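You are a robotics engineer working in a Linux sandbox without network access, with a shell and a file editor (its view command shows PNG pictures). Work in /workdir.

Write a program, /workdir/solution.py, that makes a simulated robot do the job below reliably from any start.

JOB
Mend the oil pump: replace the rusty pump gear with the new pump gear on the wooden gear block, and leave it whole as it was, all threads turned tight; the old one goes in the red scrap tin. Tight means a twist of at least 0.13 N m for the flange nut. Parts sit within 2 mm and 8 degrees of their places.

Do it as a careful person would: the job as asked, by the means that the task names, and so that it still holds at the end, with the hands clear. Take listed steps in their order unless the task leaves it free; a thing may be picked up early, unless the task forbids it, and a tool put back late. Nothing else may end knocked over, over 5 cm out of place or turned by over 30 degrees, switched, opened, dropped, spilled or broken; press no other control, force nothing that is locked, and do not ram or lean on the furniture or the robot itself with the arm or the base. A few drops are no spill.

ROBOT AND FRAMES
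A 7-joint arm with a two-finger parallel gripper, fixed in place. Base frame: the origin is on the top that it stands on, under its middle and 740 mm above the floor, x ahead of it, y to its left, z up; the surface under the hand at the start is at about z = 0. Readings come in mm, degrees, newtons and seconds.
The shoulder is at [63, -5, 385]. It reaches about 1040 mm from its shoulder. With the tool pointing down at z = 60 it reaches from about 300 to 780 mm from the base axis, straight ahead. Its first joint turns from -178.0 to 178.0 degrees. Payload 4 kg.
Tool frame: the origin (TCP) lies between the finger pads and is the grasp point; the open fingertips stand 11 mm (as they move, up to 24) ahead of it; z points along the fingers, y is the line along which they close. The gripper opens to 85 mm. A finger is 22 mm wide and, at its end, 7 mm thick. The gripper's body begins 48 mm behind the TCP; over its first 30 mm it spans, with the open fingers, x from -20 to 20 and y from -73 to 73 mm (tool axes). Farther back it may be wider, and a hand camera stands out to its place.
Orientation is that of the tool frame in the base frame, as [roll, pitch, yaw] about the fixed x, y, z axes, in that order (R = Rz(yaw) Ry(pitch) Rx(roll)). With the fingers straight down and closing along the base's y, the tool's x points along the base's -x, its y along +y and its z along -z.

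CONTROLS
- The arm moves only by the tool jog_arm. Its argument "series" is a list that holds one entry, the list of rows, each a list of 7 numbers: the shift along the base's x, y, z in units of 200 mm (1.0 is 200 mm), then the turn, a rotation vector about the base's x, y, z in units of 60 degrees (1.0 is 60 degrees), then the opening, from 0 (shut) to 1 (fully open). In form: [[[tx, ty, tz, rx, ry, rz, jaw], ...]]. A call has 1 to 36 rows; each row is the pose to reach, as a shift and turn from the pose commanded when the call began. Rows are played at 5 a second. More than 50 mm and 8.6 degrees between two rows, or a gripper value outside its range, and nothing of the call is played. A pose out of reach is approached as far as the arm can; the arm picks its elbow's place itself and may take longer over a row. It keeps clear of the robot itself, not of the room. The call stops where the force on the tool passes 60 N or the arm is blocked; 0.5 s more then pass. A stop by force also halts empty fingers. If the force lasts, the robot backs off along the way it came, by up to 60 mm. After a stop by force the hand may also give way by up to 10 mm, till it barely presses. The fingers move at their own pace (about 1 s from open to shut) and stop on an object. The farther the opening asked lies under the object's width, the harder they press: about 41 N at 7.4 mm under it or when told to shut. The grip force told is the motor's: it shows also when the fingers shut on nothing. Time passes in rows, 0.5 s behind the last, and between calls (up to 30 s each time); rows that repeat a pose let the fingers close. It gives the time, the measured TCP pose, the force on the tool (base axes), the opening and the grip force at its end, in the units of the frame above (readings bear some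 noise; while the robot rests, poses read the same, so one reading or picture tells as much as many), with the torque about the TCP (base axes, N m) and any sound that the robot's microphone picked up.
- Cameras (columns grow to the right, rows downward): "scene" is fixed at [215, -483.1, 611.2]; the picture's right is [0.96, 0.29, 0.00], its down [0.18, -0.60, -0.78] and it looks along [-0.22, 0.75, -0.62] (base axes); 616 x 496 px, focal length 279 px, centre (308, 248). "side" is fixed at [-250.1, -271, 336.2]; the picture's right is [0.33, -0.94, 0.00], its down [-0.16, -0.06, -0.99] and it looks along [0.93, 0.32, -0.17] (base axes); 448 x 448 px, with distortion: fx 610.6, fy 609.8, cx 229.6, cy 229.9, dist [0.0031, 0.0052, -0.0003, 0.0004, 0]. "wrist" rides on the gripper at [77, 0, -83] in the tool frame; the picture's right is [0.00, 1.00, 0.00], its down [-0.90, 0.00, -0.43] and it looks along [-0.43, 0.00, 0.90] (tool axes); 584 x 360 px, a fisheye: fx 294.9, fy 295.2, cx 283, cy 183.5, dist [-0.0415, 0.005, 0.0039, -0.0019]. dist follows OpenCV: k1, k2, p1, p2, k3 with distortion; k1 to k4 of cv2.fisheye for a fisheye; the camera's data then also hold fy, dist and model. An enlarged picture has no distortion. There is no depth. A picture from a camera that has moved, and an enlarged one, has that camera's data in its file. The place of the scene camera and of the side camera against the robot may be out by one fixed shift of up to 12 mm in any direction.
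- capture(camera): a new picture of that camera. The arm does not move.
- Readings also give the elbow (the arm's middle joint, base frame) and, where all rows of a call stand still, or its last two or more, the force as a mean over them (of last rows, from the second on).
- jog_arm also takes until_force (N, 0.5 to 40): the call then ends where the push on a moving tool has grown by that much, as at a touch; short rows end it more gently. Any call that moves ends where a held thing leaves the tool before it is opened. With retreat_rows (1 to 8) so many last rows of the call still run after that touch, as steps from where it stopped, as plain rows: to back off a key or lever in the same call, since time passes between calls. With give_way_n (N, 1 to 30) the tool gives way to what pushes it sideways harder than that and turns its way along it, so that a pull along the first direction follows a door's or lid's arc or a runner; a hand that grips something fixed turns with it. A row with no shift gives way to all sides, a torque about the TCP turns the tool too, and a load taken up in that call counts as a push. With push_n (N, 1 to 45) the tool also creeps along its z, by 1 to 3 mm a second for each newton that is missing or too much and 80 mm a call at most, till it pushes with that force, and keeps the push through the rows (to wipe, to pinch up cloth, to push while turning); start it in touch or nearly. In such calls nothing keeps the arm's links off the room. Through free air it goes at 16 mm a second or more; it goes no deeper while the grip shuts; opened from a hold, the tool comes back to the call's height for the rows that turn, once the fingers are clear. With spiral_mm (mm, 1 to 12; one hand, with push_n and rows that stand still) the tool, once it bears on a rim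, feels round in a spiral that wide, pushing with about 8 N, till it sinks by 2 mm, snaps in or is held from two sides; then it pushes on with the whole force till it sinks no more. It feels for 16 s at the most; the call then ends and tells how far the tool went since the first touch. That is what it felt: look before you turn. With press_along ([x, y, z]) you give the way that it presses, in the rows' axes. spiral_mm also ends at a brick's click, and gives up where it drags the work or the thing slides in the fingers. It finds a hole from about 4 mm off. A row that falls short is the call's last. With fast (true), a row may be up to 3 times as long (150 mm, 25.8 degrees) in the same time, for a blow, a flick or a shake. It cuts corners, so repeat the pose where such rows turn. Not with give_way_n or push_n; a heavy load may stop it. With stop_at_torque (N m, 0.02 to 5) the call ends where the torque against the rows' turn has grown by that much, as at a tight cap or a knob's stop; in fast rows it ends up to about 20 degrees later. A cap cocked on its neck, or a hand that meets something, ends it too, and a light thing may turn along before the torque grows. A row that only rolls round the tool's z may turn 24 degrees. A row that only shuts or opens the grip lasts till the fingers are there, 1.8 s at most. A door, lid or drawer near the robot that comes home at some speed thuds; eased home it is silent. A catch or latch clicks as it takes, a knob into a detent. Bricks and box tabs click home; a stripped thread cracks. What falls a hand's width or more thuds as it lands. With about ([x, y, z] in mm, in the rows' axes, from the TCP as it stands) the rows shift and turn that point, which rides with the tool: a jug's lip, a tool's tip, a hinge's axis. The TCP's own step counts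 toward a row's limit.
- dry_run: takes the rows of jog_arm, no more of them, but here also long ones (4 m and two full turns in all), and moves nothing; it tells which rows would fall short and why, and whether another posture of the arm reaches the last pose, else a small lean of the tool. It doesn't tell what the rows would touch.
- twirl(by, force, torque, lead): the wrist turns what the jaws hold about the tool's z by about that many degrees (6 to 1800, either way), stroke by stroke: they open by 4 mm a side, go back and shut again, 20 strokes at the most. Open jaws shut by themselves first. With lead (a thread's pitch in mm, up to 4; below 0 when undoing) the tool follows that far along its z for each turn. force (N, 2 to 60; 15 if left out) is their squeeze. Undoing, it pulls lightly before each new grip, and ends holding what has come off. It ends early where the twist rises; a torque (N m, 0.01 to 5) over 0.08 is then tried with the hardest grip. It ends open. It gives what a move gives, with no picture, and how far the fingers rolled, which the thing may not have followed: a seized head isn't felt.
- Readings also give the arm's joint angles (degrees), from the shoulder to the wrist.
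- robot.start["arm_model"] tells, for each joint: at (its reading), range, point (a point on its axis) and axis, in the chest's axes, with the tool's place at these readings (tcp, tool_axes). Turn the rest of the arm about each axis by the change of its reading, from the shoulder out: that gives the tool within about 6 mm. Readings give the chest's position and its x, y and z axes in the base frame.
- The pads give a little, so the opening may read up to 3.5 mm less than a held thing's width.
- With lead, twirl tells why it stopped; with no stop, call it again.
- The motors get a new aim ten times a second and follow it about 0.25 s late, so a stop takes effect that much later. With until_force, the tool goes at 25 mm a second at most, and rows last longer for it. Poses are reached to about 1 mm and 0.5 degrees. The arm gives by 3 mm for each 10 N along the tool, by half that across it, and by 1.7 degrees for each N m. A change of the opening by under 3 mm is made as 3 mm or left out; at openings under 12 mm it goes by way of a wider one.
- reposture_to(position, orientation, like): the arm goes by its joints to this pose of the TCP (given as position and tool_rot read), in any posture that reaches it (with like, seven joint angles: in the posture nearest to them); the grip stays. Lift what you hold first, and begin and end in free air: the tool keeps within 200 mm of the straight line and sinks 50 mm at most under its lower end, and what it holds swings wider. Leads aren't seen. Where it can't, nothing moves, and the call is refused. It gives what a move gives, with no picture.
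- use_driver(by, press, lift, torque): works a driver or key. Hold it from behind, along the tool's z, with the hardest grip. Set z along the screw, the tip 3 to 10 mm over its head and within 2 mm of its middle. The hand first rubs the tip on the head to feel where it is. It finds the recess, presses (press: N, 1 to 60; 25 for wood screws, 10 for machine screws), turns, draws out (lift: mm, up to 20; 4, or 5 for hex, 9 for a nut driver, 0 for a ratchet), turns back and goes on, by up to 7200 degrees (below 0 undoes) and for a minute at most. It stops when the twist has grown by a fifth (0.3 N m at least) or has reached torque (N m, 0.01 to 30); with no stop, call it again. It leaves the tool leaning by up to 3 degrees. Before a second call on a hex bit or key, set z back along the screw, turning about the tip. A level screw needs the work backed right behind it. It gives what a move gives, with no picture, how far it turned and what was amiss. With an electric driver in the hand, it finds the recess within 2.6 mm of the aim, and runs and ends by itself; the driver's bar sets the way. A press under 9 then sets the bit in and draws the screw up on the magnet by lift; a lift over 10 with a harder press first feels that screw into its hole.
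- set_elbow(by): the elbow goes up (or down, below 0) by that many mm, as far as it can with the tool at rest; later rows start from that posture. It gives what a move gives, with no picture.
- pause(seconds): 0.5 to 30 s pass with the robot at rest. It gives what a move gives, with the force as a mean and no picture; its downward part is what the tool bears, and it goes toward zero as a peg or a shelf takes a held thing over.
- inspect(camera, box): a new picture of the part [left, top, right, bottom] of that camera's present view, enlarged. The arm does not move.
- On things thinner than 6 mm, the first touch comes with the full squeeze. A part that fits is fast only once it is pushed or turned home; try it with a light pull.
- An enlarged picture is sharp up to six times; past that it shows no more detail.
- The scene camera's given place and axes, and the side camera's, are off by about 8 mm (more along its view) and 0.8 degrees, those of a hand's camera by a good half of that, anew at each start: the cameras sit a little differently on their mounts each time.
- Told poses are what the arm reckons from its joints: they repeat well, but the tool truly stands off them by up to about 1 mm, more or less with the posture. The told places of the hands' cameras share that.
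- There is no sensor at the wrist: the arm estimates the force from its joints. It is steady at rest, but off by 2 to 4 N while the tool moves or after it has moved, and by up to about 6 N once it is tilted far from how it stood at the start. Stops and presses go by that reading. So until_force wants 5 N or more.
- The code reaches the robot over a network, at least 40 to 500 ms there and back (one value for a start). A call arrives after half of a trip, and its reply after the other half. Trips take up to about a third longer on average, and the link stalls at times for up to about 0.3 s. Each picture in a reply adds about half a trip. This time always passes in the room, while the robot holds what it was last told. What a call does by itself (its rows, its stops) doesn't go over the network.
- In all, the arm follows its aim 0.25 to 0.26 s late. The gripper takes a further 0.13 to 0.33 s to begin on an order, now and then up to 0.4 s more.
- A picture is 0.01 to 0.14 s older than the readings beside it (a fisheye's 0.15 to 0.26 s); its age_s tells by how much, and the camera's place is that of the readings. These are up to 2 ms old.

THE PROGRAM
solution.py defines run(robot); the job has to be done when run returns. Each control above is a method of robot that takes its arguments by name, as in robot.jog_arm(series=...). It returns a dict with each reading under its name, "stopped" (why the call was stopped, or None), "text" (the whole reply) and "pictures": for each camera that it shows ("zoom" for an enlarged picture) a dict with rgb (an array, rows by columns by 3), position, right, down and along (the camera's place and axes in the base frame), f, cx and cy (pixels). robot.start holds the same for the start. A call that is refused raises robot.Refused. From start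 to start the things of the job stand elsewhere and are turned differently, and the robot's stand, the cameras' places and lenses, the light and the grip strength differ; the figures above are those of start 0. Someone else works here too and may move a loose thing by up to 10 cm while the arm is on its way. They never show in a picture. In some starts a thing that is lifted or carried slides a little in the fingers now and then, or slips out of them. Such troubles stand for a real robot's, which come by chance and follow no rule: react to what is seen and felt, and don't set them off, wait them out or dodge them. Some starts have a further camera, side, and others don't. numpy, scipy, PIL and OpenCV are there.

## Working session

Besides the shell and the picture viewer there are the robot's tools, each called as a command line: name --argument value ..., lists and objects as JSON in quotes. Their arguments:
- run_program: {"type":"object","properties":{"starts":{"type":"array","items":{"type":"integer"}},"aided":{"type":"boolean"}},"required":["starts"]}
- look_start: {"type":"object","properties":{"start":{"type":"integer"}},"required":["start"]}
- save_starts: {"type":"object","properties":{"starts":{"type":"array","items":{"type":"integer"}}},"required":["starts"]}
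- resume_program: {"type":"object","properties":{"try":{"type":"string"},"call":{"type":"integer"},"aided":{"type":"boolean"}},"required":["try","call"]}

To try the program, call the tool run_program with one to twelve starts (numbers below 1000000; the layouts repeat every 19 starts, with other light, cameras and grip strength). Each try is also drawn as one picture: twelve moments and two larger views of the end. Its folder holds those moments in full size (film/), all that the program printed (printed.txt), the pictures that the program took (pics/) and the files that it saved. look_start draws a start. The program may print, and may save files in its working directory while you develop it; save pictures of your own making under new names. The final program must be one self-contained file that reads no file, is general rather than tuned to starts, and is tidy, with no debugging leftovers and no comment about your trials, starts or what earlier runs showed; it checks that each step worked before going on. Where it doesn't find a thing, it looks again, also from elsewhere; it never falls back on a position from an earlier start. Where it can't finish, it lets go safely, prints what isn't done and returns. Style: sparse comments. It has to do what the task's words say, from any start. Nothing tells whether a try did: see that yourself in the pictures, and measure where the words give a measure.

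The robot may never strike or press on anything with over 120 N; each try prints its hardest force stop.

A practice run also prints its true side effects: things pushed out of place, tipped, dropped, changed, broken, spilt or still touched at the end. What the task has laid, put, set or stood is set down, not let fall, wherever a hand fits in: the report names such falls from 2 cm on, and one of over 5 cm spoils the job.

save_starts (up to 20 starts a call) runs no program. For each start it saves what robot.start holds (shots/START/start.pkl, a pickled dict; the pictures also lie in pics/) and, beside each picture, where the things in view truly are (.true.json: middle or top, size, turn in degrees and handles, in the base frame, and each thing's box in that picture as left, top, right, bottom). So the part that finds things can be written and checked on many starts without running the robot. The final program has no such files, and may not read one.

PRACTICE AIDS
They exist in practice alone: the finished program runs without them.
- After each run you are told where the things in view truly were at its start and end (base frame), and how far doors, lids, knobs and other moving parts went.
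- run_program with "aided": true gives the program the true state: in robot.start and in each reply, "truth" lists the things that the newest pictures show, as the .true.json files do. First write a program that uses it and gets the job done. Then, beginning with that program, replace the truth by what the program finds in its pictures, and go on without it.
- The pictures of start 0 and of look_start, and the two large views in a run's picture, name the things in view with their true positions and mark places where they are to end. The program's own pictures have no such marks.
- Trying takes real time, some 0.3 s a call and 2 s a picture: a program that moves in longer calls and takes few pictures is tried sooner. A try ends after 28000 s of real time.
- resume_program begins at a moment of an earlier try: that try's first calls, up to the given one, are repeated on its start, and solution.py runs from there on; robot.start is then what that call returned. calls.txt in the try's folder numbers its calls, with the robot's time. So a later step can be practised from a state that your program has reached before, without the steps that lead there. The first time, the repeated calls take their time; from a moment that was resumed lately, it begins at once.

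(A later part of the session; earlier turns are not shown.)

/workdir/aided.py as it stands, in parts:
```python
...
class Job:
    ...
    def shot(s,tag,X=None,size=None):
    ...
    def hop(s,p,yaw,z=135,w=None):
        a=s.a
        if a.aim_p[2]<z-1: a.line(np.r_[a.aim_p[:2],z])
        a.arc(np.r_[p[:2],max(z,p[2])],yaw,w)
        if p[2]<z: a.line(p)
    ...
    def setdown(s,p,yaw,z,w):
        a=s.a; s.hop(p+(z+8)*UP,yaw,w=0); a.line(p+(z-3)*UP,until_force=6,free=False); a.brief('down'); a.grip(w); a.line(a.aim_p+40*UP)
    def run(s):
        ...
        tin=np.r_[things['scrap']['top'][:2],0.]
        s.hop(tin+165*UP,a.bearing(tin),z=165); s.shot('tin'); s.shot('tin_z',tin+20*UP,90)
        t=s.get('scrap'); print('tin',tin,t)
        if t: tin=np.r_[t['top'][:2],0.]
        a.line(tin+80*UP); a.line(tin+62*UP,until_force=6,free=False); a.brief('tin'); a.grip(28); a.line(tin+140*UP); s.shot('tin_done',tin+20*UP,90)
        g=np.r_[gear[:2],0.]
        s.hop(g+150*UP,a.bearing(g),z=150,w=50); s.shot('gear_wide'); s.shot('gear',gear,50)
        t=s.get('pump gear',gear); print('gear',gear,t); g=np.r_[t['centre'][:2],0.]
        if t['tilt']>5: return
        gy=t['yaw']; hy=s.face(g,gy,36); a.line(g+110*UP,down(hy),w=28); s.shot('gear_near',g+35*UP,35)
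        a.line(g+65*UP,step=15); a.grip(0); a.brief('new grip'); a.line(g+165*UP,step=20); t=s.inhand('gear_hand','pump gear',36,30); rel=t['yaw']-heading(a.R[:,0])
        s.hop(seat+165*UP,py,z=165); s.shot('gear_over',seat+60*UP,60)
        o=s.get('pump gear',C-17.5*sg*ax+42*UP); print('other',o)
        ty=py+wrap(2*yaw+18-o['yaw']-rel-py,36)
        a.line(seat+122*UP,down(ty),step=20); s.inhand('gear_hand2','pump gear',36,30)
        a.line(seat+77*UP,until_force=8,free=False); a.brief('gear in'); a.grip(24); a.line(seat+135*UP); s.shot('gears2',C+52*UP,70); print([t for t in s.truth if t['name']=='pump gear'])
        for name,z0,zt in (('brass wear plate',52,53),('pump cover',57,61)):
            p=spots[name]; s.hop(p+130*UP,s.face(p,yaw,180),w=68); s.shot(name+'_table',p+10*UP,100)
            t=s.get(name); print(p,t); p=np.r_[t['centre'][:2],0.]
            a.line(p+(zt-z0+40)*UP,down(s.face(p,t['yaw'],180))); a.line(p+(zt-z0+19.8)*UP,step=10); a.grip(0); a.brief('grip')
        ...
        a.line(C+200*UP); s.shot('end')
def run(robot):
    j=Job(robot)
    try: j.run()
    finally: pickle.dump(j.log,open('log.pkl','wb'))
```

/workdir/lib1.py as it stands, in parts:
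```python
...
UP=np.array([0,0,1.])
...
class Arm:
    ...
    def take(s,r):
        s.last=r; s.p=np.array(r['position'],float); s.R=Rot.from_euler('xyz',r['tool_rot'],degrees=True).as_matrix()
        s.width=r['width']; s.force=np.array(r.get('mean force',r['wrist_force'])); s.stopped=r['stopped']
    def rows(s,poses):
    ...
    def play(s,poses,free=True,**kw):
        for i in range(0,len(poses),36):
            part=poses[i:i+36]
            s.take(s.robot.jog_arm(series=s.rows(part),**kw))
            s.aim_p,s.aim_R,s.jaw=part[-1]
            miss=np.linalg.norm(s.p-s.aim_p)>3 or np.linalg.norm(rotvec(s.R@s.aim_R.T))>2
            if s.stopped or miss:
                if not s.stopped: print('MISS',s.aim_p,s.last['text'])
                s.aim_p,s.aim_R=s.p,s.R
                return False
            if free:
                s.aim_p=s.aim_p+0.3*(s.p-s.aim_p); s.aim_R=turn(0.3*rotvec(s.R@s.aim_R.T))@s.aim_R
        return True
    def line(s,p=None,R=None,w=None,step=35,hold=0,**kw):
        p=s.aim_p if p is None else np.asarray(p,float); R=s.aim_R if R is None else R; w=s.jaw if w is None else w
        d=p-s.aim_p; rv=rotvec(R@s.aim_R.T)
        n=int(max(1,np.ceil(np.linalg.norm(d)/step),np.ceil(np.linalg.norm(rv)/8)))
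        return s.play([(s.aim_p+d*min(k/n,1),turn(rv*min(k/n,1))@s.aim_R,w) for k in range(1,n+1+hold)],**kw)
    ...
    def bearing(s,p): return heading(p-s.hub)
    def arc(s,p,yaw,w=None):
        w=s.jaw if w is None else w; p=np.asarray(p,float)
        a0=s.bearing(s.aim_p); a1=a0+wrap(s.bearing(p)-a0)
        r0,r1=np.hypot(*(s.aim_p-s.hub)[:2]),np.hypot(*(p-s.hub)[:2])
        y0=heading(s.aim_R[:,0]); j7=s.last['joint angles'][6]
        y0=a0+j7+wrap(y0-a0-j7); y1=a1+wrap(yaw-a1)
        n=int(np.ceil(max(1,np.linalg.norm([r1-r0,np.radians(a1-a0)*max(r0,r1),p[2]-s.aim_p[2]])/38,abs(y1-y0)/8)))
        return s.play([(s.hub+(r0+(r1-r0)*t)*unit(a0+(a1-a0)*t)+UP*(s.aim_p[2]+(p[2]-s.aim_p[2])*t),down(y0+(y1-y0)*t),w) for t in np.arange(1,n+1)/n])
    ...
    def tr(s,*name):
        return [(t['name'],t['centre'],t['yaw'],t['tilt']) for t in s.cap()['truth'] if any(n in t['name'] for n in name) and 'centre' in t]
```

View /workdir/v/a.png

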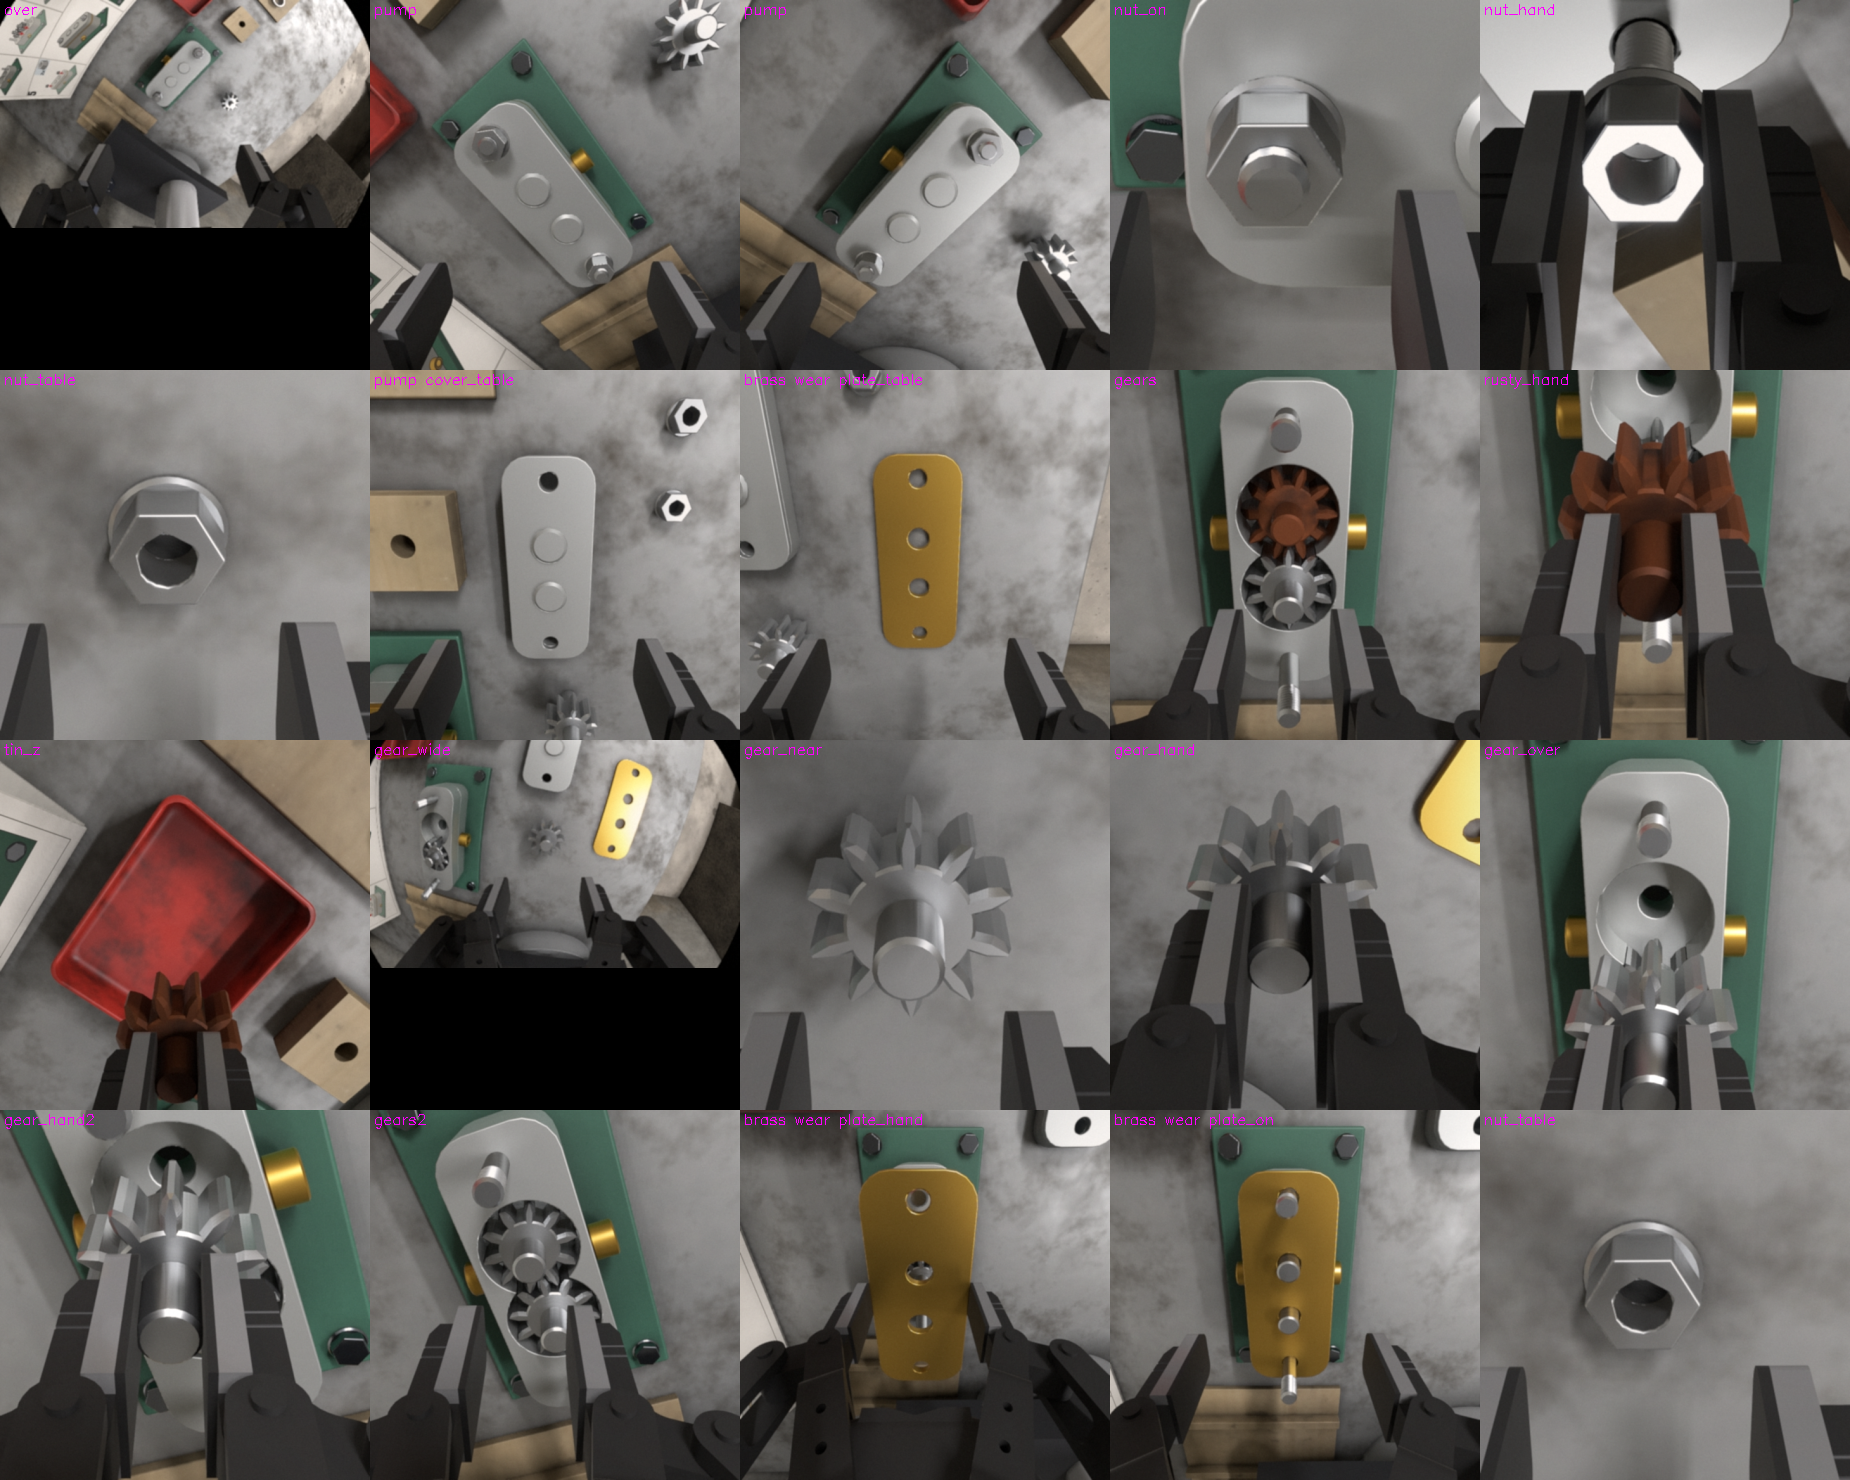

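```bash
cd /workdir; python3 - <<'EOF'
s=open('aided.py').read()
s=s.replace("a=s.a; s.hop(p+(z+8)*UP,yaw,w=0); a.line(p+(z-3)*UP","a=s.a; s.hop(p+(z+8)*UP,yaw,w=0); print('predown',a.tr('flange','cover','wear'),a.p); a.line(p+(z-3)*UP")
s=s.replace("""        if t['tilt']>5: return""","""        if t['tilt']>5:
            for dy in (-70,0,70):
                a.arc(g+110*UP,a.bearing(g)+dy); s.shot('gear_tipped',gear,45)
            return""")
s=s.replace("""def run(robot):
    j=Job(robot)""","""def run(robot):
    import sys; sys.stdout=open('trace.txt','w')
    j=Job(robot)""").replace("finally: pickle.dump(j.log,open('log.pkl','wb'))","finally: pickle.dump(j.log,open('log.pkl','wb')); sys.stdout.flush()")
s=s.replace("def run(robot):\n    import sys","def run(robot):\n    import sys",1)
open('aided.py','w').write(s)
l=open('lib1.py').read()
l=l.replace("if not s.stopped: print('MISS',s.aim_p,s.last['text'])","print('MISS' if not s.stopped else 'STOPPED '+s.stopped[:150],s.aim_p,s.p,s.width,s.last['time'])")
l=l.replace("s.width=r['width'];","s.width=r['width']; [print('EXTRA',k,r[k]) for k in r if k not in ('stopped','text','time','position','tool_rot','wrist_force','mean force','torque','width','grasp_force','joint angles','elbow','chest position','chest axes','truth','pictures','arm_model') and 'allow' not in k];")
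open('lib1.py','w').write(l)
EOF
cat lib1.py aided.py > solution.py
```

```text
(no output)
```

run_program --starts '[2,3,4,5,7,8,9,10,14,15,16,17]' --aided true

```text
start 2: the program ran to its end; ended at 611 s after 242 calls; force stops 0; side effects: none; picture: runs/009_start2/film.png
truly, at the start (base frame, mm): pump gear middle [428.0, 302.0, 28.0], turned -159.0 degrees; brass wear plate middle [615.0, 276.0, 55.0], turned -135.0 degrees; pump cover middle [615.0, 276.0, 69.0], turned -135.0 degrees; flange nut middle [655.0, 315.0, 82.0], turned -135.0 degrees; flange nut middle [576.0, 236.0, 82.0], turned -135.0 degrees; scrap top [557.0, 104.0, 4.0], turned 40.0 degrees; wooden gear block middle [474.0, 177.0, 13.0], turned -135.0 degrees; red scrap tin middle [557.0, 104.0, 18.0], turned 40.0 degrees; black lock washer middle [435.0, 46.0, 19.0], turned 8.0 degrees; distance sleeve middle [375.0, 106.0, 15.0], turned -25.0 degrees; needle bearing middle [375.0, -14.0, 22.0], turned -124.0 degrees; yellow-ringed gear middle [315.0, 46.0, 18.0], turned -36.0 degrees; left gear board middle [375.0, -14.0, 9.0], turned -135.0 degrees; red-ringed gear middle [435.0, -74.0, 22.0], turned -113.0 degrees; grooved shift sleeve middle [315.0, -74.0, 21.0], turned -80.0 degrees; brass synchro ring middle [255.0, -14.0, 20.0], turned -102.0 degrees
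truly, at the end (base frame, mm): pump gear middle [352.0, 325.0, 22.0], turned -111.0 degrees; brass wear plate middle [473.0, 433.0, 3.0], turned -136.0 degrees; pump cover middle [615.0, 276.0, 67.0], turned -135.0 degrees; flange nut middle [655.0, 315.0, 80.0], turned -155.0 degrees; flange nut middle [576.0, 236.0, 82.0], turned -6.0 degrees; rusty pump gear middle [556.0, 104.0, 32.0], turned -149.0 degrees; scrap top [557.0, 104.0, 4.0], turned 40.0 degrees; wooden gear block middle [474.0, 177.0, 13.0], turned -135.0 degrees; red scrap tin middle [557.0, 104.0, 18.0], turned 40.0 degrees; ribbed wooden rest middle [788.0, 400.0, 8.0], turned -135.0 degrees; oil pump leaflet middle [871.0, 124.0, 133.0], turned -146.0 degrees; black lock washer middle [435.0, 46.0, 19.0], turned 8.0 degrees; distance sleeve middle [375.0, 106.0, 15.0], turned -25.0 degrees; needle bearing middle [375.0, -14.0, 22.0], turned -124.0 degrees; yellow-ringed gear middle [315.0, 46.0, 18.0], turned -36.0 degrees; left gear board middle [375.0, -14.0, 9.0], turned -135.0 degrees

start 3: the program ran to its end; ended at 284 s after 142 calls; force stops 0; side effects: none; picture: runs/009_start3/film.png
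truly, at the start (base frame, mm): pump gear middle [224.0, 397.0, 20.0], turned -38.0 degrees; brass wear plate middle [92.0, 361.0, 55.0], turned 45.0 degrees; pump cover middle [92.0, 361.0, 69.0], turned 45.0 degrees; flange nut middle [52.0, 321.0, 82.0], turned 45.0 degrees; flange nut middle [131.0, 400.0, 82.0], turned 45.0 degrees; scrap top [158.0, 538.0, 4.0], turned 46.0 degrees; wooden gear block middle [285.0, 449.0, 13.0], turned 39.0 degrees; distance sleeve middle [332.0, 530.0, 15.0], turned 155.0 degrees; yellow-ringed gear middle [392.0, 591.0, 18.0], turned 144.0 degrees
truly, at the end (base frame, mm): pump gear middle [79.0, 348.0, 42.0], turned 45.0 degrees; pump gear middle [224.0, 397.0, 20.0], turned -38.0 degrees; brass wear plate middle [151.0, 517.0, 43.0], turned 80.0 degrees; pump cover middle [163.0, 276.0, 11.0], turned 45.0 degrees; flange nut middle [298.0, 425.0, 32.0], turned 31.0 degrees; flange nut middle [283.0, 353.0, 6.0], turned 28.0 degrees; rusty pump gear middle [156.0, 535.0, 32.0], turned 99.0 degrees; scrap top [158.0, 538.0, 4.0], turned 46.0 degrees; wooden gear block middle [285.0, 449.0, 13.0], turned 39.0 degrees; red scrap tin middle [158.0, 538.0, 18.0], turned 46.0 degrees; distance sleeve middle [332.0, 530.0, 15.0], turned 155.0 degrees; black lock washer middle [272.0, 590.0, 19.0], turned -172.0 degrees; yellow-ringed gear middle [392.0, 591.0, 18.0], turned 144.0 degrees; needle bearing middle [332.0, 651.0, 22.0], turned 56.0 degrees; left gear board middle [332.0, 651.0, 9.0], turned 45.0 degrees; red-ringed gear middle [272.0, 711.0, 22.0], turned 67.0 degrees

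start 4: the program ran to its end; ended at 512 s after 230 calls; force stops 0; side effects: none; picture: runs/009_start4/film.png
truly, at the start (base frame, mm): pump gear middle [354.0, 558.0, 28.0], turned 17.0 degrees; brass wear plate middle [240.0, 530.0, 55.0], turned -90.0 degrees; pump cover middle [240.0, 530.0, 69.0], turned -90.0 degrees; flange nut middle [240.0, 586.0, 82.0], turned -90.0 degrees; flange nut middle [240.0, 474.0, 82.0], turned -90.0 degrees; scrap top [365.0, 428.0, 4.0], turned -91.0 degrees; oil pump leaflet middle [538.0, 469.0, 133.0], turned -93.0 degrees; red scrap tin middle [365.0, 428.0, 18.0], turned -91.0 degrees; wooden gear block middle [210.0, 360.0, 13.0], turned -90.0 degrees; black lock washer middle [275.0, 240.0, 19.0], turned 53.0 degrees; distance sleeve middle [190.0, 240.0, 15.0], turned 20.0 degrees; red-ringed gear middle [360.0, 155.0, 22.0], turned -68.0 degrees; needle bearing middle [275.0, 155.0, 22.0], turned -79.0 degrees; left gear board middle [275.0, 155.0, 9.0], turned -90.0 degrees; yellow-ringed gear middle [190.0, 155.0, 18.0], turned 9.0 degrees
truly, at the end (base frame, mm): pump gear middle [240.0, 512.0, 42.0], turned 36.0 degrees; brass wear plate middle [240.0, 530.0, 55.0], turned -90.0 degrees; pump cover middle [240.0, 531.0, 69.0], turned -90.0 degrees; flange nut middle [240.0, 586.0, 82.0], turned 25.0 degrees; flange nut middle [151.0, 642.0, 6.0], turned -68.0 degrees; rusty pump gear middle [365.0, 428.0, 32.0], turned -107.0 degrees; scrap top [365.0, 428.0, 4.0], turned -91.0 degrees; red scrap tin middle [365.0, 428.0, 18.0], turned -91.0 degrees; wooden gear block middle [209.0, 360.0, 13.0], turned -90.0 degrees; ribbed wooden rest middle [275.0, 740.0, 8.0], turned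 -90.0 degrees; oil pump leaflet middle [538.0, 469.0, 133.0], turned -93.0 degrees; black lock washer middle [275.0, 240.0, 19.0], turned 53.0 degrees; distance sleeve middle [190.0, 240.0, 15.0], turned 20.0 degrees; needle bearing middle [275.0, 155.0, 22.0], turned -79.0 degrees; yellow-ringed gear middle [190.0, 155.0, 18.0], turned 9.0 degrees; left gear board middle [275.0, 155.0, 9.0], turned -90.0 degrees

start 5: the program ran to its end; ended at 323 s after 142 calls; force stops 0; side effects: none; picture: runs/009_start5/film.png
truly, at the start (base frame, mm): pump gear middle [509.0, 281.0, 28.0], turned -51.0 degrees; brass wear plate middle [545.0, 205.0, 55.0], turned -135.0 degrees; pump cover middle [545.0, 205.0, 69.0], turned -135.0 degrees; flange nut middle [584.0, 245.0, 82.0], turned -135.0 degrees; flange nut middle [505.0, 165.0, 82.0], turned -135.0 degrees; scrap top [484.0, 23.0, 4.0], turned -136.0 degrees; red scrap tin middle [484.0, 23.0, 18.0], turned -136.0 degrees; black lock washer middle [364.0, -25.0, 19.0], turned 8.0 degrees; red-ringed gear middle [364.0, -145.0, 22.0], turned -113.0 degrees; wooden gear block middle [403.0, 106.0, 13.0], turned -135.0 degrees; oil pump leaflet middle [826.0, 61.0, 133.0], turned -138.0 degrees; needle bearing middle [304.0, -85.0, 22.0], turned -124.0 degrees; distance sleeve middle [304.0, 35.0, 15.0], turned -25.0 degrees; left gear board middle [304.0, -85.0, 9.0], turned -135.0 degrees; mainshaft nut middle [304.0, -205.0, 16.0], turned -135.0 degrees; yellow-ringed gear middle [244.0, -25.0, 18.0], turned -36.0 degrees
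truly, at the end (base frame, mm): pump gear middle [557.0, 218.0, 42.0], turned -135.0 degrees; pump gear middle [496.0, 312.0, 22.0], turned -81.0 degrees; brass wear plate middle [520.0, 270.0, 12.0], turned -141.0 degrees; pump cover middle [390.0, 219.0, 11.0], turned -135.0 degrees; flange nut middle [595.0, 382.0, 6.0], turned -174.0 degrees; flange nut middle [553.0, 340.0, 6.0], turned -144.0 degrees; rusty pump gear middle [482.0, 23.0, 32.0], turned -159.0 degrees; scrap top [484.0, 23.0, 4.0], turned -136.0 degrees; wooden gear block middle [403.0, 106.0, 13.0], turned -135.0 degrees; ribbed wooden rest middle [718.0, 329.0, 8.0], turned -135.0 degrees; red scrap tin middle [484.0, 23.0, 18.0], turned -136.0 degrees; distance sleeve middle [304.0, 35.0, 15.0], turned -25.0 degrees; black lock washer middle [364.0, -25.0, 19.0], turned 8.0 degrees; oil pump leaflet middle [826.0, 61.0, 133.0], turned -138.0 degrees; yellow-ringed gear middle [244.0, -25.0, 18.0], turned -36.0 degrees; needle bearing middle [304.0, -85.0, 22.0], turned -124.0 degrees

start 7: the program ran to its end; ended at 655 s after 243 calls; force stops 0; side effects: none; picture: runs/009_start7/film.png
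truly, at the start (base frame, mm): pump gear middle [149.0, 574.0, 28.0], turned 116.0 degrees; brass wear plate middle [240.0, 630.0, 55.0], turned -90.0 degrees; pump cover middle [240.0, 630.0, 69.0], turned -90.0 degrees; flange nut middle [240.0, 686.0, 82.0], turned -90.0 degrees; flange nut middle [240.0, 574.0, 82.0], turned -90.0 degrees; scrap top [332.0, 469.0, 4.0], turned -78.0 degrees; wooden gear block middle [210.0, 460.0, 13.0], turned -90.0 degrees; distance sleeve middle [190.0, 340.0, 15.0], turned 20.0 degrees; black lock washer middle [275.0, 340.0, 19.0], turned 53.0 degrees; red scrap tin middle [332.0, 469.0, 18.0], turned -78.0 degrees; yellow-ringed gear middle [190.0, 255.0, 18.0], turned 9.0 degrees; needle bearing middle [275.0, 255.0, 22.0], turned -79.0 degrees; left gear board middle [275.0, 255.0, 9.0], turned -90.0 degrees
truly, at the end (base frame, mm): pump gear middle [240.0, 612.0, 42.0], turned 108.0 degrees; brass wear plate middle [240.0, 630.0, 55.0], turned -90.0 degrees; pump cover middle [240.0, 630.0, 69.0], turned -90.0 degrees; flange nut middle [240.0, 686.0, 82.0], turned 29.0 degrees; flange nut middle [240.0, 574.0, 82.0], turned -34.0 degrees; rusty pump gear middle [332.0, 469.0, 32.0], turned -101.0 degrees; scrap top [332.0, 469.0, 4.0], turned -78.0 degrees; wooden gear block middle [210.0, 460.0, 13.0], turned -90.0 degrees; red scrap tin middle [332.0, 469.0, 18.0], turned -78.0 degrees; ribbed wooden rest middle [275.0, 840.0, 8.0], turned -90.0 degrees; oil pump leaflet middle [526.0, 713.0, 133.0], turned -84.0 degrees; black lock washer middle [275.0, 340.0, 19.0], turned 53.0 degrees; distance sleeve middle [190.0, 340.0, 15.0], turned 20.0 degrees; needle bearing middle [275.0, 255.0, 22.0], turned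 -79.0 degrees; yellow-ringed gear middle [190.0, 255.0, 18.0], turned 9.0 degrees; left gear board middle [275.0, 255.0, 9.0], turned -90.0 degrees

start 8: the program ran to its end; ended at 582 s after 242 calls; force stops 0; side effects: none; picture: runs/009_start8/film.png
truly, at the start (base frame, mm): pump gear middle [333.0, 155.0, 28.0], turned -108.0 degrees; brass wear plate middle [320.0, 240.0, 55.0], turned 0.0 degrees; pump cover middle [320.0, 240.0, 69.0], turned 0.0 degrees; flange nut middle [264.0, 240.0, 82.0], turned 0.0 degrees; flange nut middle [376.0, 240.0, 82.0], turned 0.0 degrees; scrap top [464.0, 357.0, 4.0], turned -8.0 degrees; red scrap tin middle [464.0, 357.0, 18.0], turned -8.0 degrees; wooden gear block middle [490.0, 210.0, 13.0], turned 0.0 degrees; black lock washer middle [610.0, 275.0, 19.0], turned 143.0 degrees; oil pump leaflet middle [269.0, 536.0, 133.0], turned 2.0 degrees; distance sleeve middle [610.0, 190.0, 15.0], turned 110.0 degrees; needle bearing middle [695.0, 275.0, 22.0], turned 11.0 degrees; red-ringed gear middle [695.0, 360.0, 22.0], turned 22.0 degrees; left gear board middle [695.0, 275.0, 9.0], turned 0.0 degrees; yellow-ringed gear middle [695.0, 190.0, 18.0], turned 99.0 degrees
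truly, at the end (base frame, mm): pump gear middle [338.0, 240.0, 42.0], turned -162.0 degrees; brass wear plate middle [320.0, 240.0, 55.0], turned 0.0 degrees; pump cover middle [320.0, 240.0, 69.0], turned 0.0 degrees; flange nut middle [264.0, 240.0, 82.0], turned 62.0 degrees; flange nut middle [376.0, 240.0, 82.0], turned 110.0 degrees; rusty pump gear middle [464.0, 357.0, 32.0], turned 60.0 degrees; scrap top [464.0, 357.0, 4.0], turned -8.0 degrees; wooden gear block middle [490.0, 210.0, 13.0], turned 0.0 degrees; red scrap tin middle [464.0, 357.0, 18.0], turned -8.0 degrees; ribbed wooden rest middle [110.0, 275.0, 8.0], turned 0.0 degrees; oil pump leaflet middle [269.0, 536.0, 133.0], turned 2.0 degrees; black lock washer middle [610.0, 275.0, 19.0], turned 143.0 degrees; distance sleeve middle [610.0, 190.0, 15.0], turned 110.0 degrees; needle bearing middle [695.0, 275.0, 22.0], turned 11.0 degrees; yellow-ringed gear middle [695.0, 190.0, 18.0], turned 99.0 degrees; left gear board middle [695.0, 275.0, 9.0], turned 0.0 degrees

start 9: the program ran to its end; ended at 613 s after 242 calls; force stops 0; side effects: none; picture: runs/009_start9/film.png
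truly, at the start (base frame, mm): pump gear middle [537.0, -96.0, 28.0], turned -92.0 degrees; brass wear plate middle [630.0, -240.0, 55.0], turned 180.0 degrees; pump cover middle [630.0, -240.0, 69.0], turned -180.0 degrees; flange nut middle [686.0, -240.0, 82.0], turned -180.0 degrees; flange nut middle [574.0, -240.0, 82.0], turned -180.0 degrees; scrap top [464.0, -340.0, 4.0], turned -178.0 degrees; wooden gear block middle [460.0, -210.0, 13.0], turned -180.0 degrees; distance sleeve middle [340.0, -190.0, 15.0], turned -70.0 degrees; yellow-ringed gear middle [255.0, -190.0, 18.0], turned -81.0 degrees; black lock washer middle [340.0, -275.0, 19.0], turned -37.0 degrees
truly, at the end (base frame, mm): pump gear middle [612.0, -240.0, 42.0], turned -54.0 degrees; brass wear plate middle [629.0, -240.0, 55.0], turned -180.0 degrees; pump cover middle [630.0, -241.0, 69.0], turned -180.0 degrees; flange nut middle [686.0, -240.0, 82.0], turned -67.0 degrees; flange nut middle [574.0, -240.0, 82.0], turned -72.0 degrees; rusty pump gear middle [464.0, -340.0, 32.0], turned 159.0 degrees; scrap top [464.0, -340.0, 4.0], turned -178.0 degrees; wooden gear block middle [460.0, -210.0, 13.0], turned -180.0 degrees; red scrap tin middle [464.0, -340.0, 18.0], turned -178.0 degrees; ribbed wooden rest middle [840.0, -275.0, 8.0], turned -180.0 degrees; oil pump leaflet middle [733.0, -524.0, 133.0], turned 179.0 degrees; black lock washer middle [340.0, -275.0, 19.0], turned -37.0 degrees; distance sleeve middle [340.0, -190.0, 15.0], turned -70.0 degrees; needle bearing middle [255.0, -275.0, 22.0], turned -169.0 degrees; yellow-ringed gear middle [255.0, -190.0, 18.0], turned -81.0 degrees; left gear board middle [255.0, -275.0, 9.0], turned -180.0 degrees

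start 10: the program ran to its end; ended at 633 s after 242 calls; force stops 0; side effects: none; picture: runs/009_start10/film.png
truly, at the start (base frame, mm): pump gear middle [189.0, 318.0, 28.0], turned 25.0 degrees; brass wear plate middle [92.0, 361.0, 55.0], turned 45.0 degrees; pump cover middle [92.0, 361.0, 69.0], turned 45.0 degrees; flange nut middle [52.0, 321.0, 82.0], turned 45.0 degrees; flange nut middle [132.0, 400.0, 82.0], turned 45.0 degrees; scrap top [124.0, 549.0, 4.0], turned 36.0 degrees; wooden gear block middle [233.0, 460.0, 13.0], turned 45.0 degrees; distance sleeve middle [332.0, 530.0, 15.0], turned 155.0 degrees; yellow-ringed gear middle [392.0, 590.0, 18.0], turned 144.0 degrees; black lock washer middle [272.0, 590.0, 19.0], turned -172.0 degrees; needle bearing middle [332.0, 651.0, 22.0], turned 56.0 degrees; brass synchro ring middle [453.0, 651.0, 20.0], turned 78.0 degrees; left gear board middle [332.0, 651.0, 9.0], turned 45.0 degrees; red scrap tin middle [124.0, 549.0, 18.0], turned 36.0 degrees
truly, at the end (base frame, mm): pump gear middle [79.0, 348.0, 42.0], turned 45.0 degrees; pump gear middle [105.0, 373.0, 42.0], turned -9.0 degrees; brass wear plate middle [92.0, 361.0, 55.0], turned 45.0 degrees; pump cover middle [248.0, 233.0, 11.0], turned 45.0 degrees; flange nut middle [52.0, 321.0, 82.0], turned -179.0 degrees; flange nut middle [132.0, 400.0, 82.0], turned 170.0 degrees; rusty pump gear middle [124.0, 548.0, 32.0], turned 102.0 degrees; scrap top [124.0, 549.0, 4.0], turned 36.0 degrees; wooden gear block middle [233.0, 460.0, 13.0], turned 45.0 degrees; red scrap tin middle [124.0, 549.0, 18.0], turned 36.0 degrees; ribbed wooden rest middle [-81.0, 237.0, 8.0], turned 45.0 degrees; oil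 pump leaflet middle [-73.0, 622.0, 133.0], turned 51.0 degrees; black lock washer middle [272.0, 590.0, 19.0], turned -172.0 degrees; distance sleeve middle [332.0, 530.0, 15.0], turned 155.0 degrees; needle bearing middle [332.0, 651.0, 22.0], turned 56.0 degrees; yellow-ringed gear middle [392.0, 590.0, 18.0], turned 144.0 degrees

start 14: the program ran to its end; ended at 576 s after 230 calls; force stops 0; side effects: none; picture: runs/009_start14/film.png
truly, at the start (base frame, mm): pump gear middle [635.0, -333.0, 28.0], turned 73.0 degrees; brass wear plate middle [630.0, -240.0, 55.0], turned 180.0 degrees; pump cover middle [630.0, -240.0, 69.0], turned -180.0 degrees; flange nut middle [686.0, -240.0, 82.0], turned -180.0 degrees; flange nut middle [574.0, -240.0, 82.0], turned -180.0 degrees; scrap top [480.0, -357.0, 4.0], turned -179.0 degrees; red-ringed gear middle [255.0, -360.0, 22.0], turned -158.0 degrees; mainshaft nut middle [170.0, -360.0, 16.0], turned 180.0 degrees; needle bearing middle [255.0, -275.0, 22.0], turned -169.0 degrees; grooved shift sleeve middle [170.0, -275.0, 21.0], turned -125.0 degrees; black lock washer middle [340.0, -275.0, 19.0], turned -37.0 degrees; mainshaft leaflet middle [50.0, -539.0, 133.0], turned 180.0 degrees; left gear board middle [255.0, -275.0, 9.0], turned 180.0 degrees; yellow-ringed gear middle [255.0, -190.0, 18.0], turned -81.0 degrees; brass synchro ring middle [170.0, -190.0, 20.0], turned -147.0 degrees; distance sleeve middle [340.0, -190.0, 15.0], turned -70.0 degrees
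truly, at the end (base frame, mm): pump gear middle [612.0, -240.0, 42.0], turned 90.0 degrees; brass wear plate middle [631.0, -240.0, 55.0], turned 180.0 degrees; pump cover middle [631.0, -239.0, 69.0], turned -180.0 degrees; flange nut middle [686.0, -240.0, 82.0], turned -65.0 degrees; flange nut middle [574.0, -240.0, 91.0], turned 1.0 degrees; rusty pump gear middle [479.0, -357.0, 32.0], turned 158.0 degrees; scrap top [480.0, -358.0, 4.0], turned -179.0 degrees; wooden gear block middle [460.0, -210.0, 13.0], turned 180.0 degrees; red scrap tin middle [480.0, -358.0, 18.0], turned -179.0 degrees; ribbed wooden rest middle [840.0, -275.0, 8.0], turned 180.0 degrees; oil pump leaflet middle [572.0, -544.0, 133.0], turned -178.0 degrees; black lock washer middle [340.0, -275.0, 19.0], turned -37.0 degrees; distance sleeve middle [340.0, -190.0, 15.0], turned -70.0 degrees; needle bearing middle [255.0, -275.0, 22.0], turned -169.0 degrees; yellow-ringed gear middle [255.0, -190.0, 18.0], turned -81.0 degrees; left gear board middle [255.0, -275.0, 9.0], turned 180.0 degrees

start 15: the program ran to its end; ended at 317 s after 142 calls; force stops 0; side effects: none; picture: runs/009_start15/film.png
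truly, at the start (base frame, mm): pump gear middle [122.0, 363.0, 22.0], turned -128.0 degrees; brass wear plate middle [240.0, 530.0, 55.0], turned -90.0 degrees; pump cover middle [240.0, 530.0, 69.0], turned -90.0 degrees; flange nut middle [240.0, 586.0, 82.0], turned -90.0 degrees; flange nut middle [240.0, 474.0, 82.0], turned -90.0 degrees; scrap top [322.0, 364.0, 4.0], turned -85.0 degrees; mainshaft leaflet middle [539.0, -50.0, 133.0], turned -90.0 degrees; red-ringed gear middle [360.0, 155.0, 22.0], turned -68.0 degrees; mainshaft nut middle [360.0, 70.0, 16.0], turned -90.0 degrees; needle bearing middle [275.0, 155.0, 22.0], turned -79.0 degrees; black lock washer middle [275.0, 240.0, 19.0], turned 53.0 degrees; left gear board middle [275.0, 155.0, 9.0], turned -90.0 degrees; grooved shift sleeve middle [275.0, 70.0, 21.0], turned -35.0 degrees; red scrap tin middle [322.0, 364.0, 18.0], turned -85.0 degrees
truly, at the end (base frame, mm): pump gear middle [240.0, 548.0, 42.0], turned -90.0 degrees; pump gear middle [122.0, 363.0, 22.0], turned -128.0 degrees; brass wear plate middle [30.0, 530.0, 3.0], turned -90.0 degrees; pump cover middle [130.0, 530.0, 11.0], turned -90.0 degrees; flange nut middle [101.0, 641.0, 6.0], turned -63.0 degrees; flange nut middle [151.0, 639.0, 6.0], turned -68.0 degrees; rusty pump gear middle [321.0, 363.0, 32.0], turned -107.0 degrees; scrap top [322.0, 364.0, 4.0], turned -85.0 degrees; wooden gear block middle [216.0, 375.0, 13.0], turned -97.0 degrees; distance sleeve middle [190.0, 240.0, 15.0], turned 20.0 degrees; black lock washer middle [275.0, 240.0, 19.0], turned 53.0 degrees; red scrap tin middle [322.0, 364.0, 18.0], turned -85.0 degrees; yellow-ringed gear middle [190.0, 155.0, 18.0], turned 9.0 degrees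; needle bearing middle [275.0, 155.0, 22.0], turned -79.0 degrees; left gear board middle [275.0, 155.0, 9.0], turned -90.0 degrees; brass synchro ring middle [190.0, 70.0, 20.0], turned -57.0 degrees

start 16: the program ran to its end; ended at 574 s after 222 calls; force stops 0; side effects: none; picture: runs/009_start16/film.png
truly, at the start (base frame, mm): pump gear middle [513.0, 380.0, 28.0], turned -155.0 degrees; brass wear plate middle [615.0, 276.0, 55.0], turned -135.0 degrees; pump cover middle [615.0, 276.0, 69.0], turned -135.0 degrees; flange nut middle [655.0, 315.0, 82.0], turned -135.0 degrees; flange nut middle [576.0, 236.0, 82.0], turned -135.0 degrees; scrap top [596.0, 83.0, 4.0], turned -171.0 degrees
truly, at the end (base frame, mm): pump gear middle [604.0, 420.0, 22.0], turned 112.0 degrees; brass wear plate middle [614.0, 275.0, 55.0], turned -135.0 degrees; pump cover middle [615.0, 276.0, 69.0], turned -135.0 degrees; flange nut middle [655.0, 315.0, 84.0], turned -62.0 degrees; flange nut middle [576.0, 236.0, 86.0], turned 55.0 degrees; rusty pump gear middle [595.0, 83.0, 32.0], turned -153.0 degrees; scrap top [596.0, 83.0, 4.0], turned -171.0 degrees; wooden gear block middle [474.0, 177.0, 13.0], turned -135.0 degrees; red scrap tin middle [596.0, 83.0, 18.0], turned -171.0 degrees; ribbed wooden rest middle [789.0, 399.0, 8.0], turned -135.0 degrees; black lock washer middle [435.0, 46.0, 19.0], turned 8.0 degrees; distance sleeve middle [375.0, 106.0, 15.0], turned -25.0 degrees; oil pump leaflet middle [903.0, 100.0, 133.0], turned -134.0 degrees; needle bearing middle [375.0, -14.0, 22.0], turned -124.0 degrees; yellow-ringed gear middle [315.0, 46.0, 18.0], turned -36.0 degrees; left gear board middle [375.0, -14.0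, 9.0], turned -135.0 degrees

start 17: the program ran to its end; ended at 574 s after 242 calls; force stops 0; side effects: none; picture: runs/009_start17/film.png
truly, at the start (base frame, mm): pump gear middle [372.0, 85.0, 28.0], turned 130.0 degrees; brass wear plate middle [270.0, 240.0, 55.0], turned 0.0 degrees; pump cover middle [270.0, 240.0, 69.0], turned 0.0 degrees; flange nut middle [214.0, 240.0, 82.0], turned 0.0 degrees; flange nut middle [326.0, 240.0, 82.0], turned 0.0 degrees; scrap top [414.0, 343.0, 4.0], turned -13.0 degrees; oil pump leaflet middle [280.0, 542.0, 133.0], turned -4.0 degrees; red scrap tin middle [414.0, 343.0, 18.0], turned -13.0 degrees; wooden gear block middle [440.0, 210.0, 13.0], turned 0.0 degrees; ribbed wooden rest middle [60.0, 275.0, 8.0], turned 0.0 degrees; black lock washer middle [560.0, 275.0, 19.0], turned 143.0 degrees
truly, at the end (base frame, mm): pump gear middle [288.0, 240.0, 42.0], turned 90.0 degrees; brass wear plate middle [270.0, 240.0, 55.0], turned 0.0 degrees; pump cover middle [270.0, 240.0, 69.0], turned 0.0 degrees; flange nut middle [214.0, 240.0, 82.0], turned 131.0 degrees; flange nut middle [326.0, 240.0, 82.0], turned 115.0 degrees; rusty pump gear middle [415.0, 343.0, 32.0], turned 62.0 degrees; scrap top [414.0, 343.0, 4.0], turned -13.0 degrees; wooden gear block middle [440.0, 210.0, 13.0], turned 0.0 degrees; red scrap tin middle [414.0, 343.0, 18.0], turned -13.0 degrees; ribbed wooden rest middle [60.0, 275.0, 8.0], turned 0.0 degrees; oil pump leaflet middle [280.0, 542.0, 133.0], turned -4.0 degrees; black lock washer middle [560.0, 275.0, 19.0], turned 143.0 degrees; distance sleeve middle [560.0, 190.0, 15.0], turned 110.0 degrees; needle bearing middle [645.0, 275.0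, 22.0], turned 11.0 degrees; yellow-ringed gear middle [645.0, 190.0, 18.0], turned 99.0 degrees; left gear board middle [645.0, 275.0, 9.0], turned 0.0 degrees
```

```bash
cd /workdir; for d in runs/009*; do echo "== $d"; grep -E 'STOPPED|EXTRA|MISS' $d/trace.txt | grep -v -E 'changed by as much|fingers rolled|strokes' | cut -c1-260 | head -8; done
```

```text
== runs/009_start10
EXTRA stopped in row 4 the held thing left the tool; the commanded pose is now the measured one
STOPPED stopped in row 4: the held thing left the tool; the commanded pose is now the measured one [248.06 234.24 135.  ] [247.8 233.8 134.6] 14.8 385.2
== runs/009_start14
EXTRA stopped in row 5 the held thing left the tool; the commanded pose is now the measured one
STOPPED stopped in row 5: the held thing left the tool; the commanded pose is now the measured one [ 574.  -240.   117.7] [ 574.6 -240.6  121.7] 0.0 416.5
MISS [ 686. -240.  110.] [ 686.5 -240.1  113.4] 16.7 458.4
MISS [ 686.  -240.   112.1] [ 685.1 -240.6  108.1] 28.4 468.5
== runs/009_start15
== runs/009_start16
MISS [575.40202025 236.40202025 110.6       ] [575.4 233.1 110. ] 16.8 379.7
MISS [654.59797975 315.59797975 109.5       ] [654.7 312.6 108.3] 16.8 500.3
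== runs/009_start17
== runs/009_start2
EXTRA stopped in row 4 the held thing left the tool; the commanded pose is now the measured one
STOPPED stopped in row 4: the held thing left the tool; the commanded pose is now the measured one [474.15 430.88 135.  ] [474.7 430.9 124.8] 32.4 325.8
== runs/009_start3
MISS [297.06096654 424.63961031  36.        ] [297.3 425.6  51.6] 16.7 220.3
EXTRA stopped in row 7 the held thing left the tool; the commanded pose is now the measured one
STOPPED stopped in row 7: the held thing left the tool; the commanded pose is now the measured one [ 92.  361.  120.8] [ 91.9 361.3 117.1] 40.3 248.7
== runs/009_start4
EXTRA heard thud
EXTRA stopped in row 5 the held thing left the tool; the commanded pose is now the measured one
STOPPED stopped in row 5: the held thing left the tool; the commanded pose is now the measured one [120. 370. 135.] [145.2 412.9 134.9] 3.8 278.5
MISS [148.82 439.12  20.89] [151.4 439.1  23.6] 56.0 331.3
MISS [151.4 439.1 135. ] [148.7 438.7 132.2] 56.0 332.8
EXTRA stopped in row 4 the held thing left the tool; the commanded pose is now the measured one
STOPPED stopped in row 4: the held thing left the tool; the commanded pose is now the measured one [149.88 639.09 135.  ] [151.  639.5 119.2] 0.0 366.5
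EXTRA stopped in row 5 the held thing left the tool; the commanded pose is now the measured one
== runs/009_start5
MISS [552.07106781 339.35028843  25.        ] [552.8 339.8  28.9] 19.6 133.7
MISS [552.8 339.8  68.9] [551.9 339.1  65. ] 30.4 136.5
MISS [594.49747468 381.7766953   25.        ] [595.2 381.7  28.2] 16.7 251.1
MISS [595.2 381.7  68.2] [594.2 381.1  64.5] 30.1 253.9
EXTRA stopped in row 4 the held thing left the tool; the commanded pose is now the measured one
STOPPED stopped in row 4: the held thing left the tool; the commanded pose is now the measured one [460.14718626 374.70562748 135.        ] [501.7 310.1 134.6] 9.2 284.3
== runs/009_start7
MISS [240.  630.   78.8] [240.1 630.1  81.8] 68.9 397.1
MISS [240. 630. 135.] [240.3 629.5 132. ] 68.4 398.5
== runs/009_start8
== runs/009_start9
```

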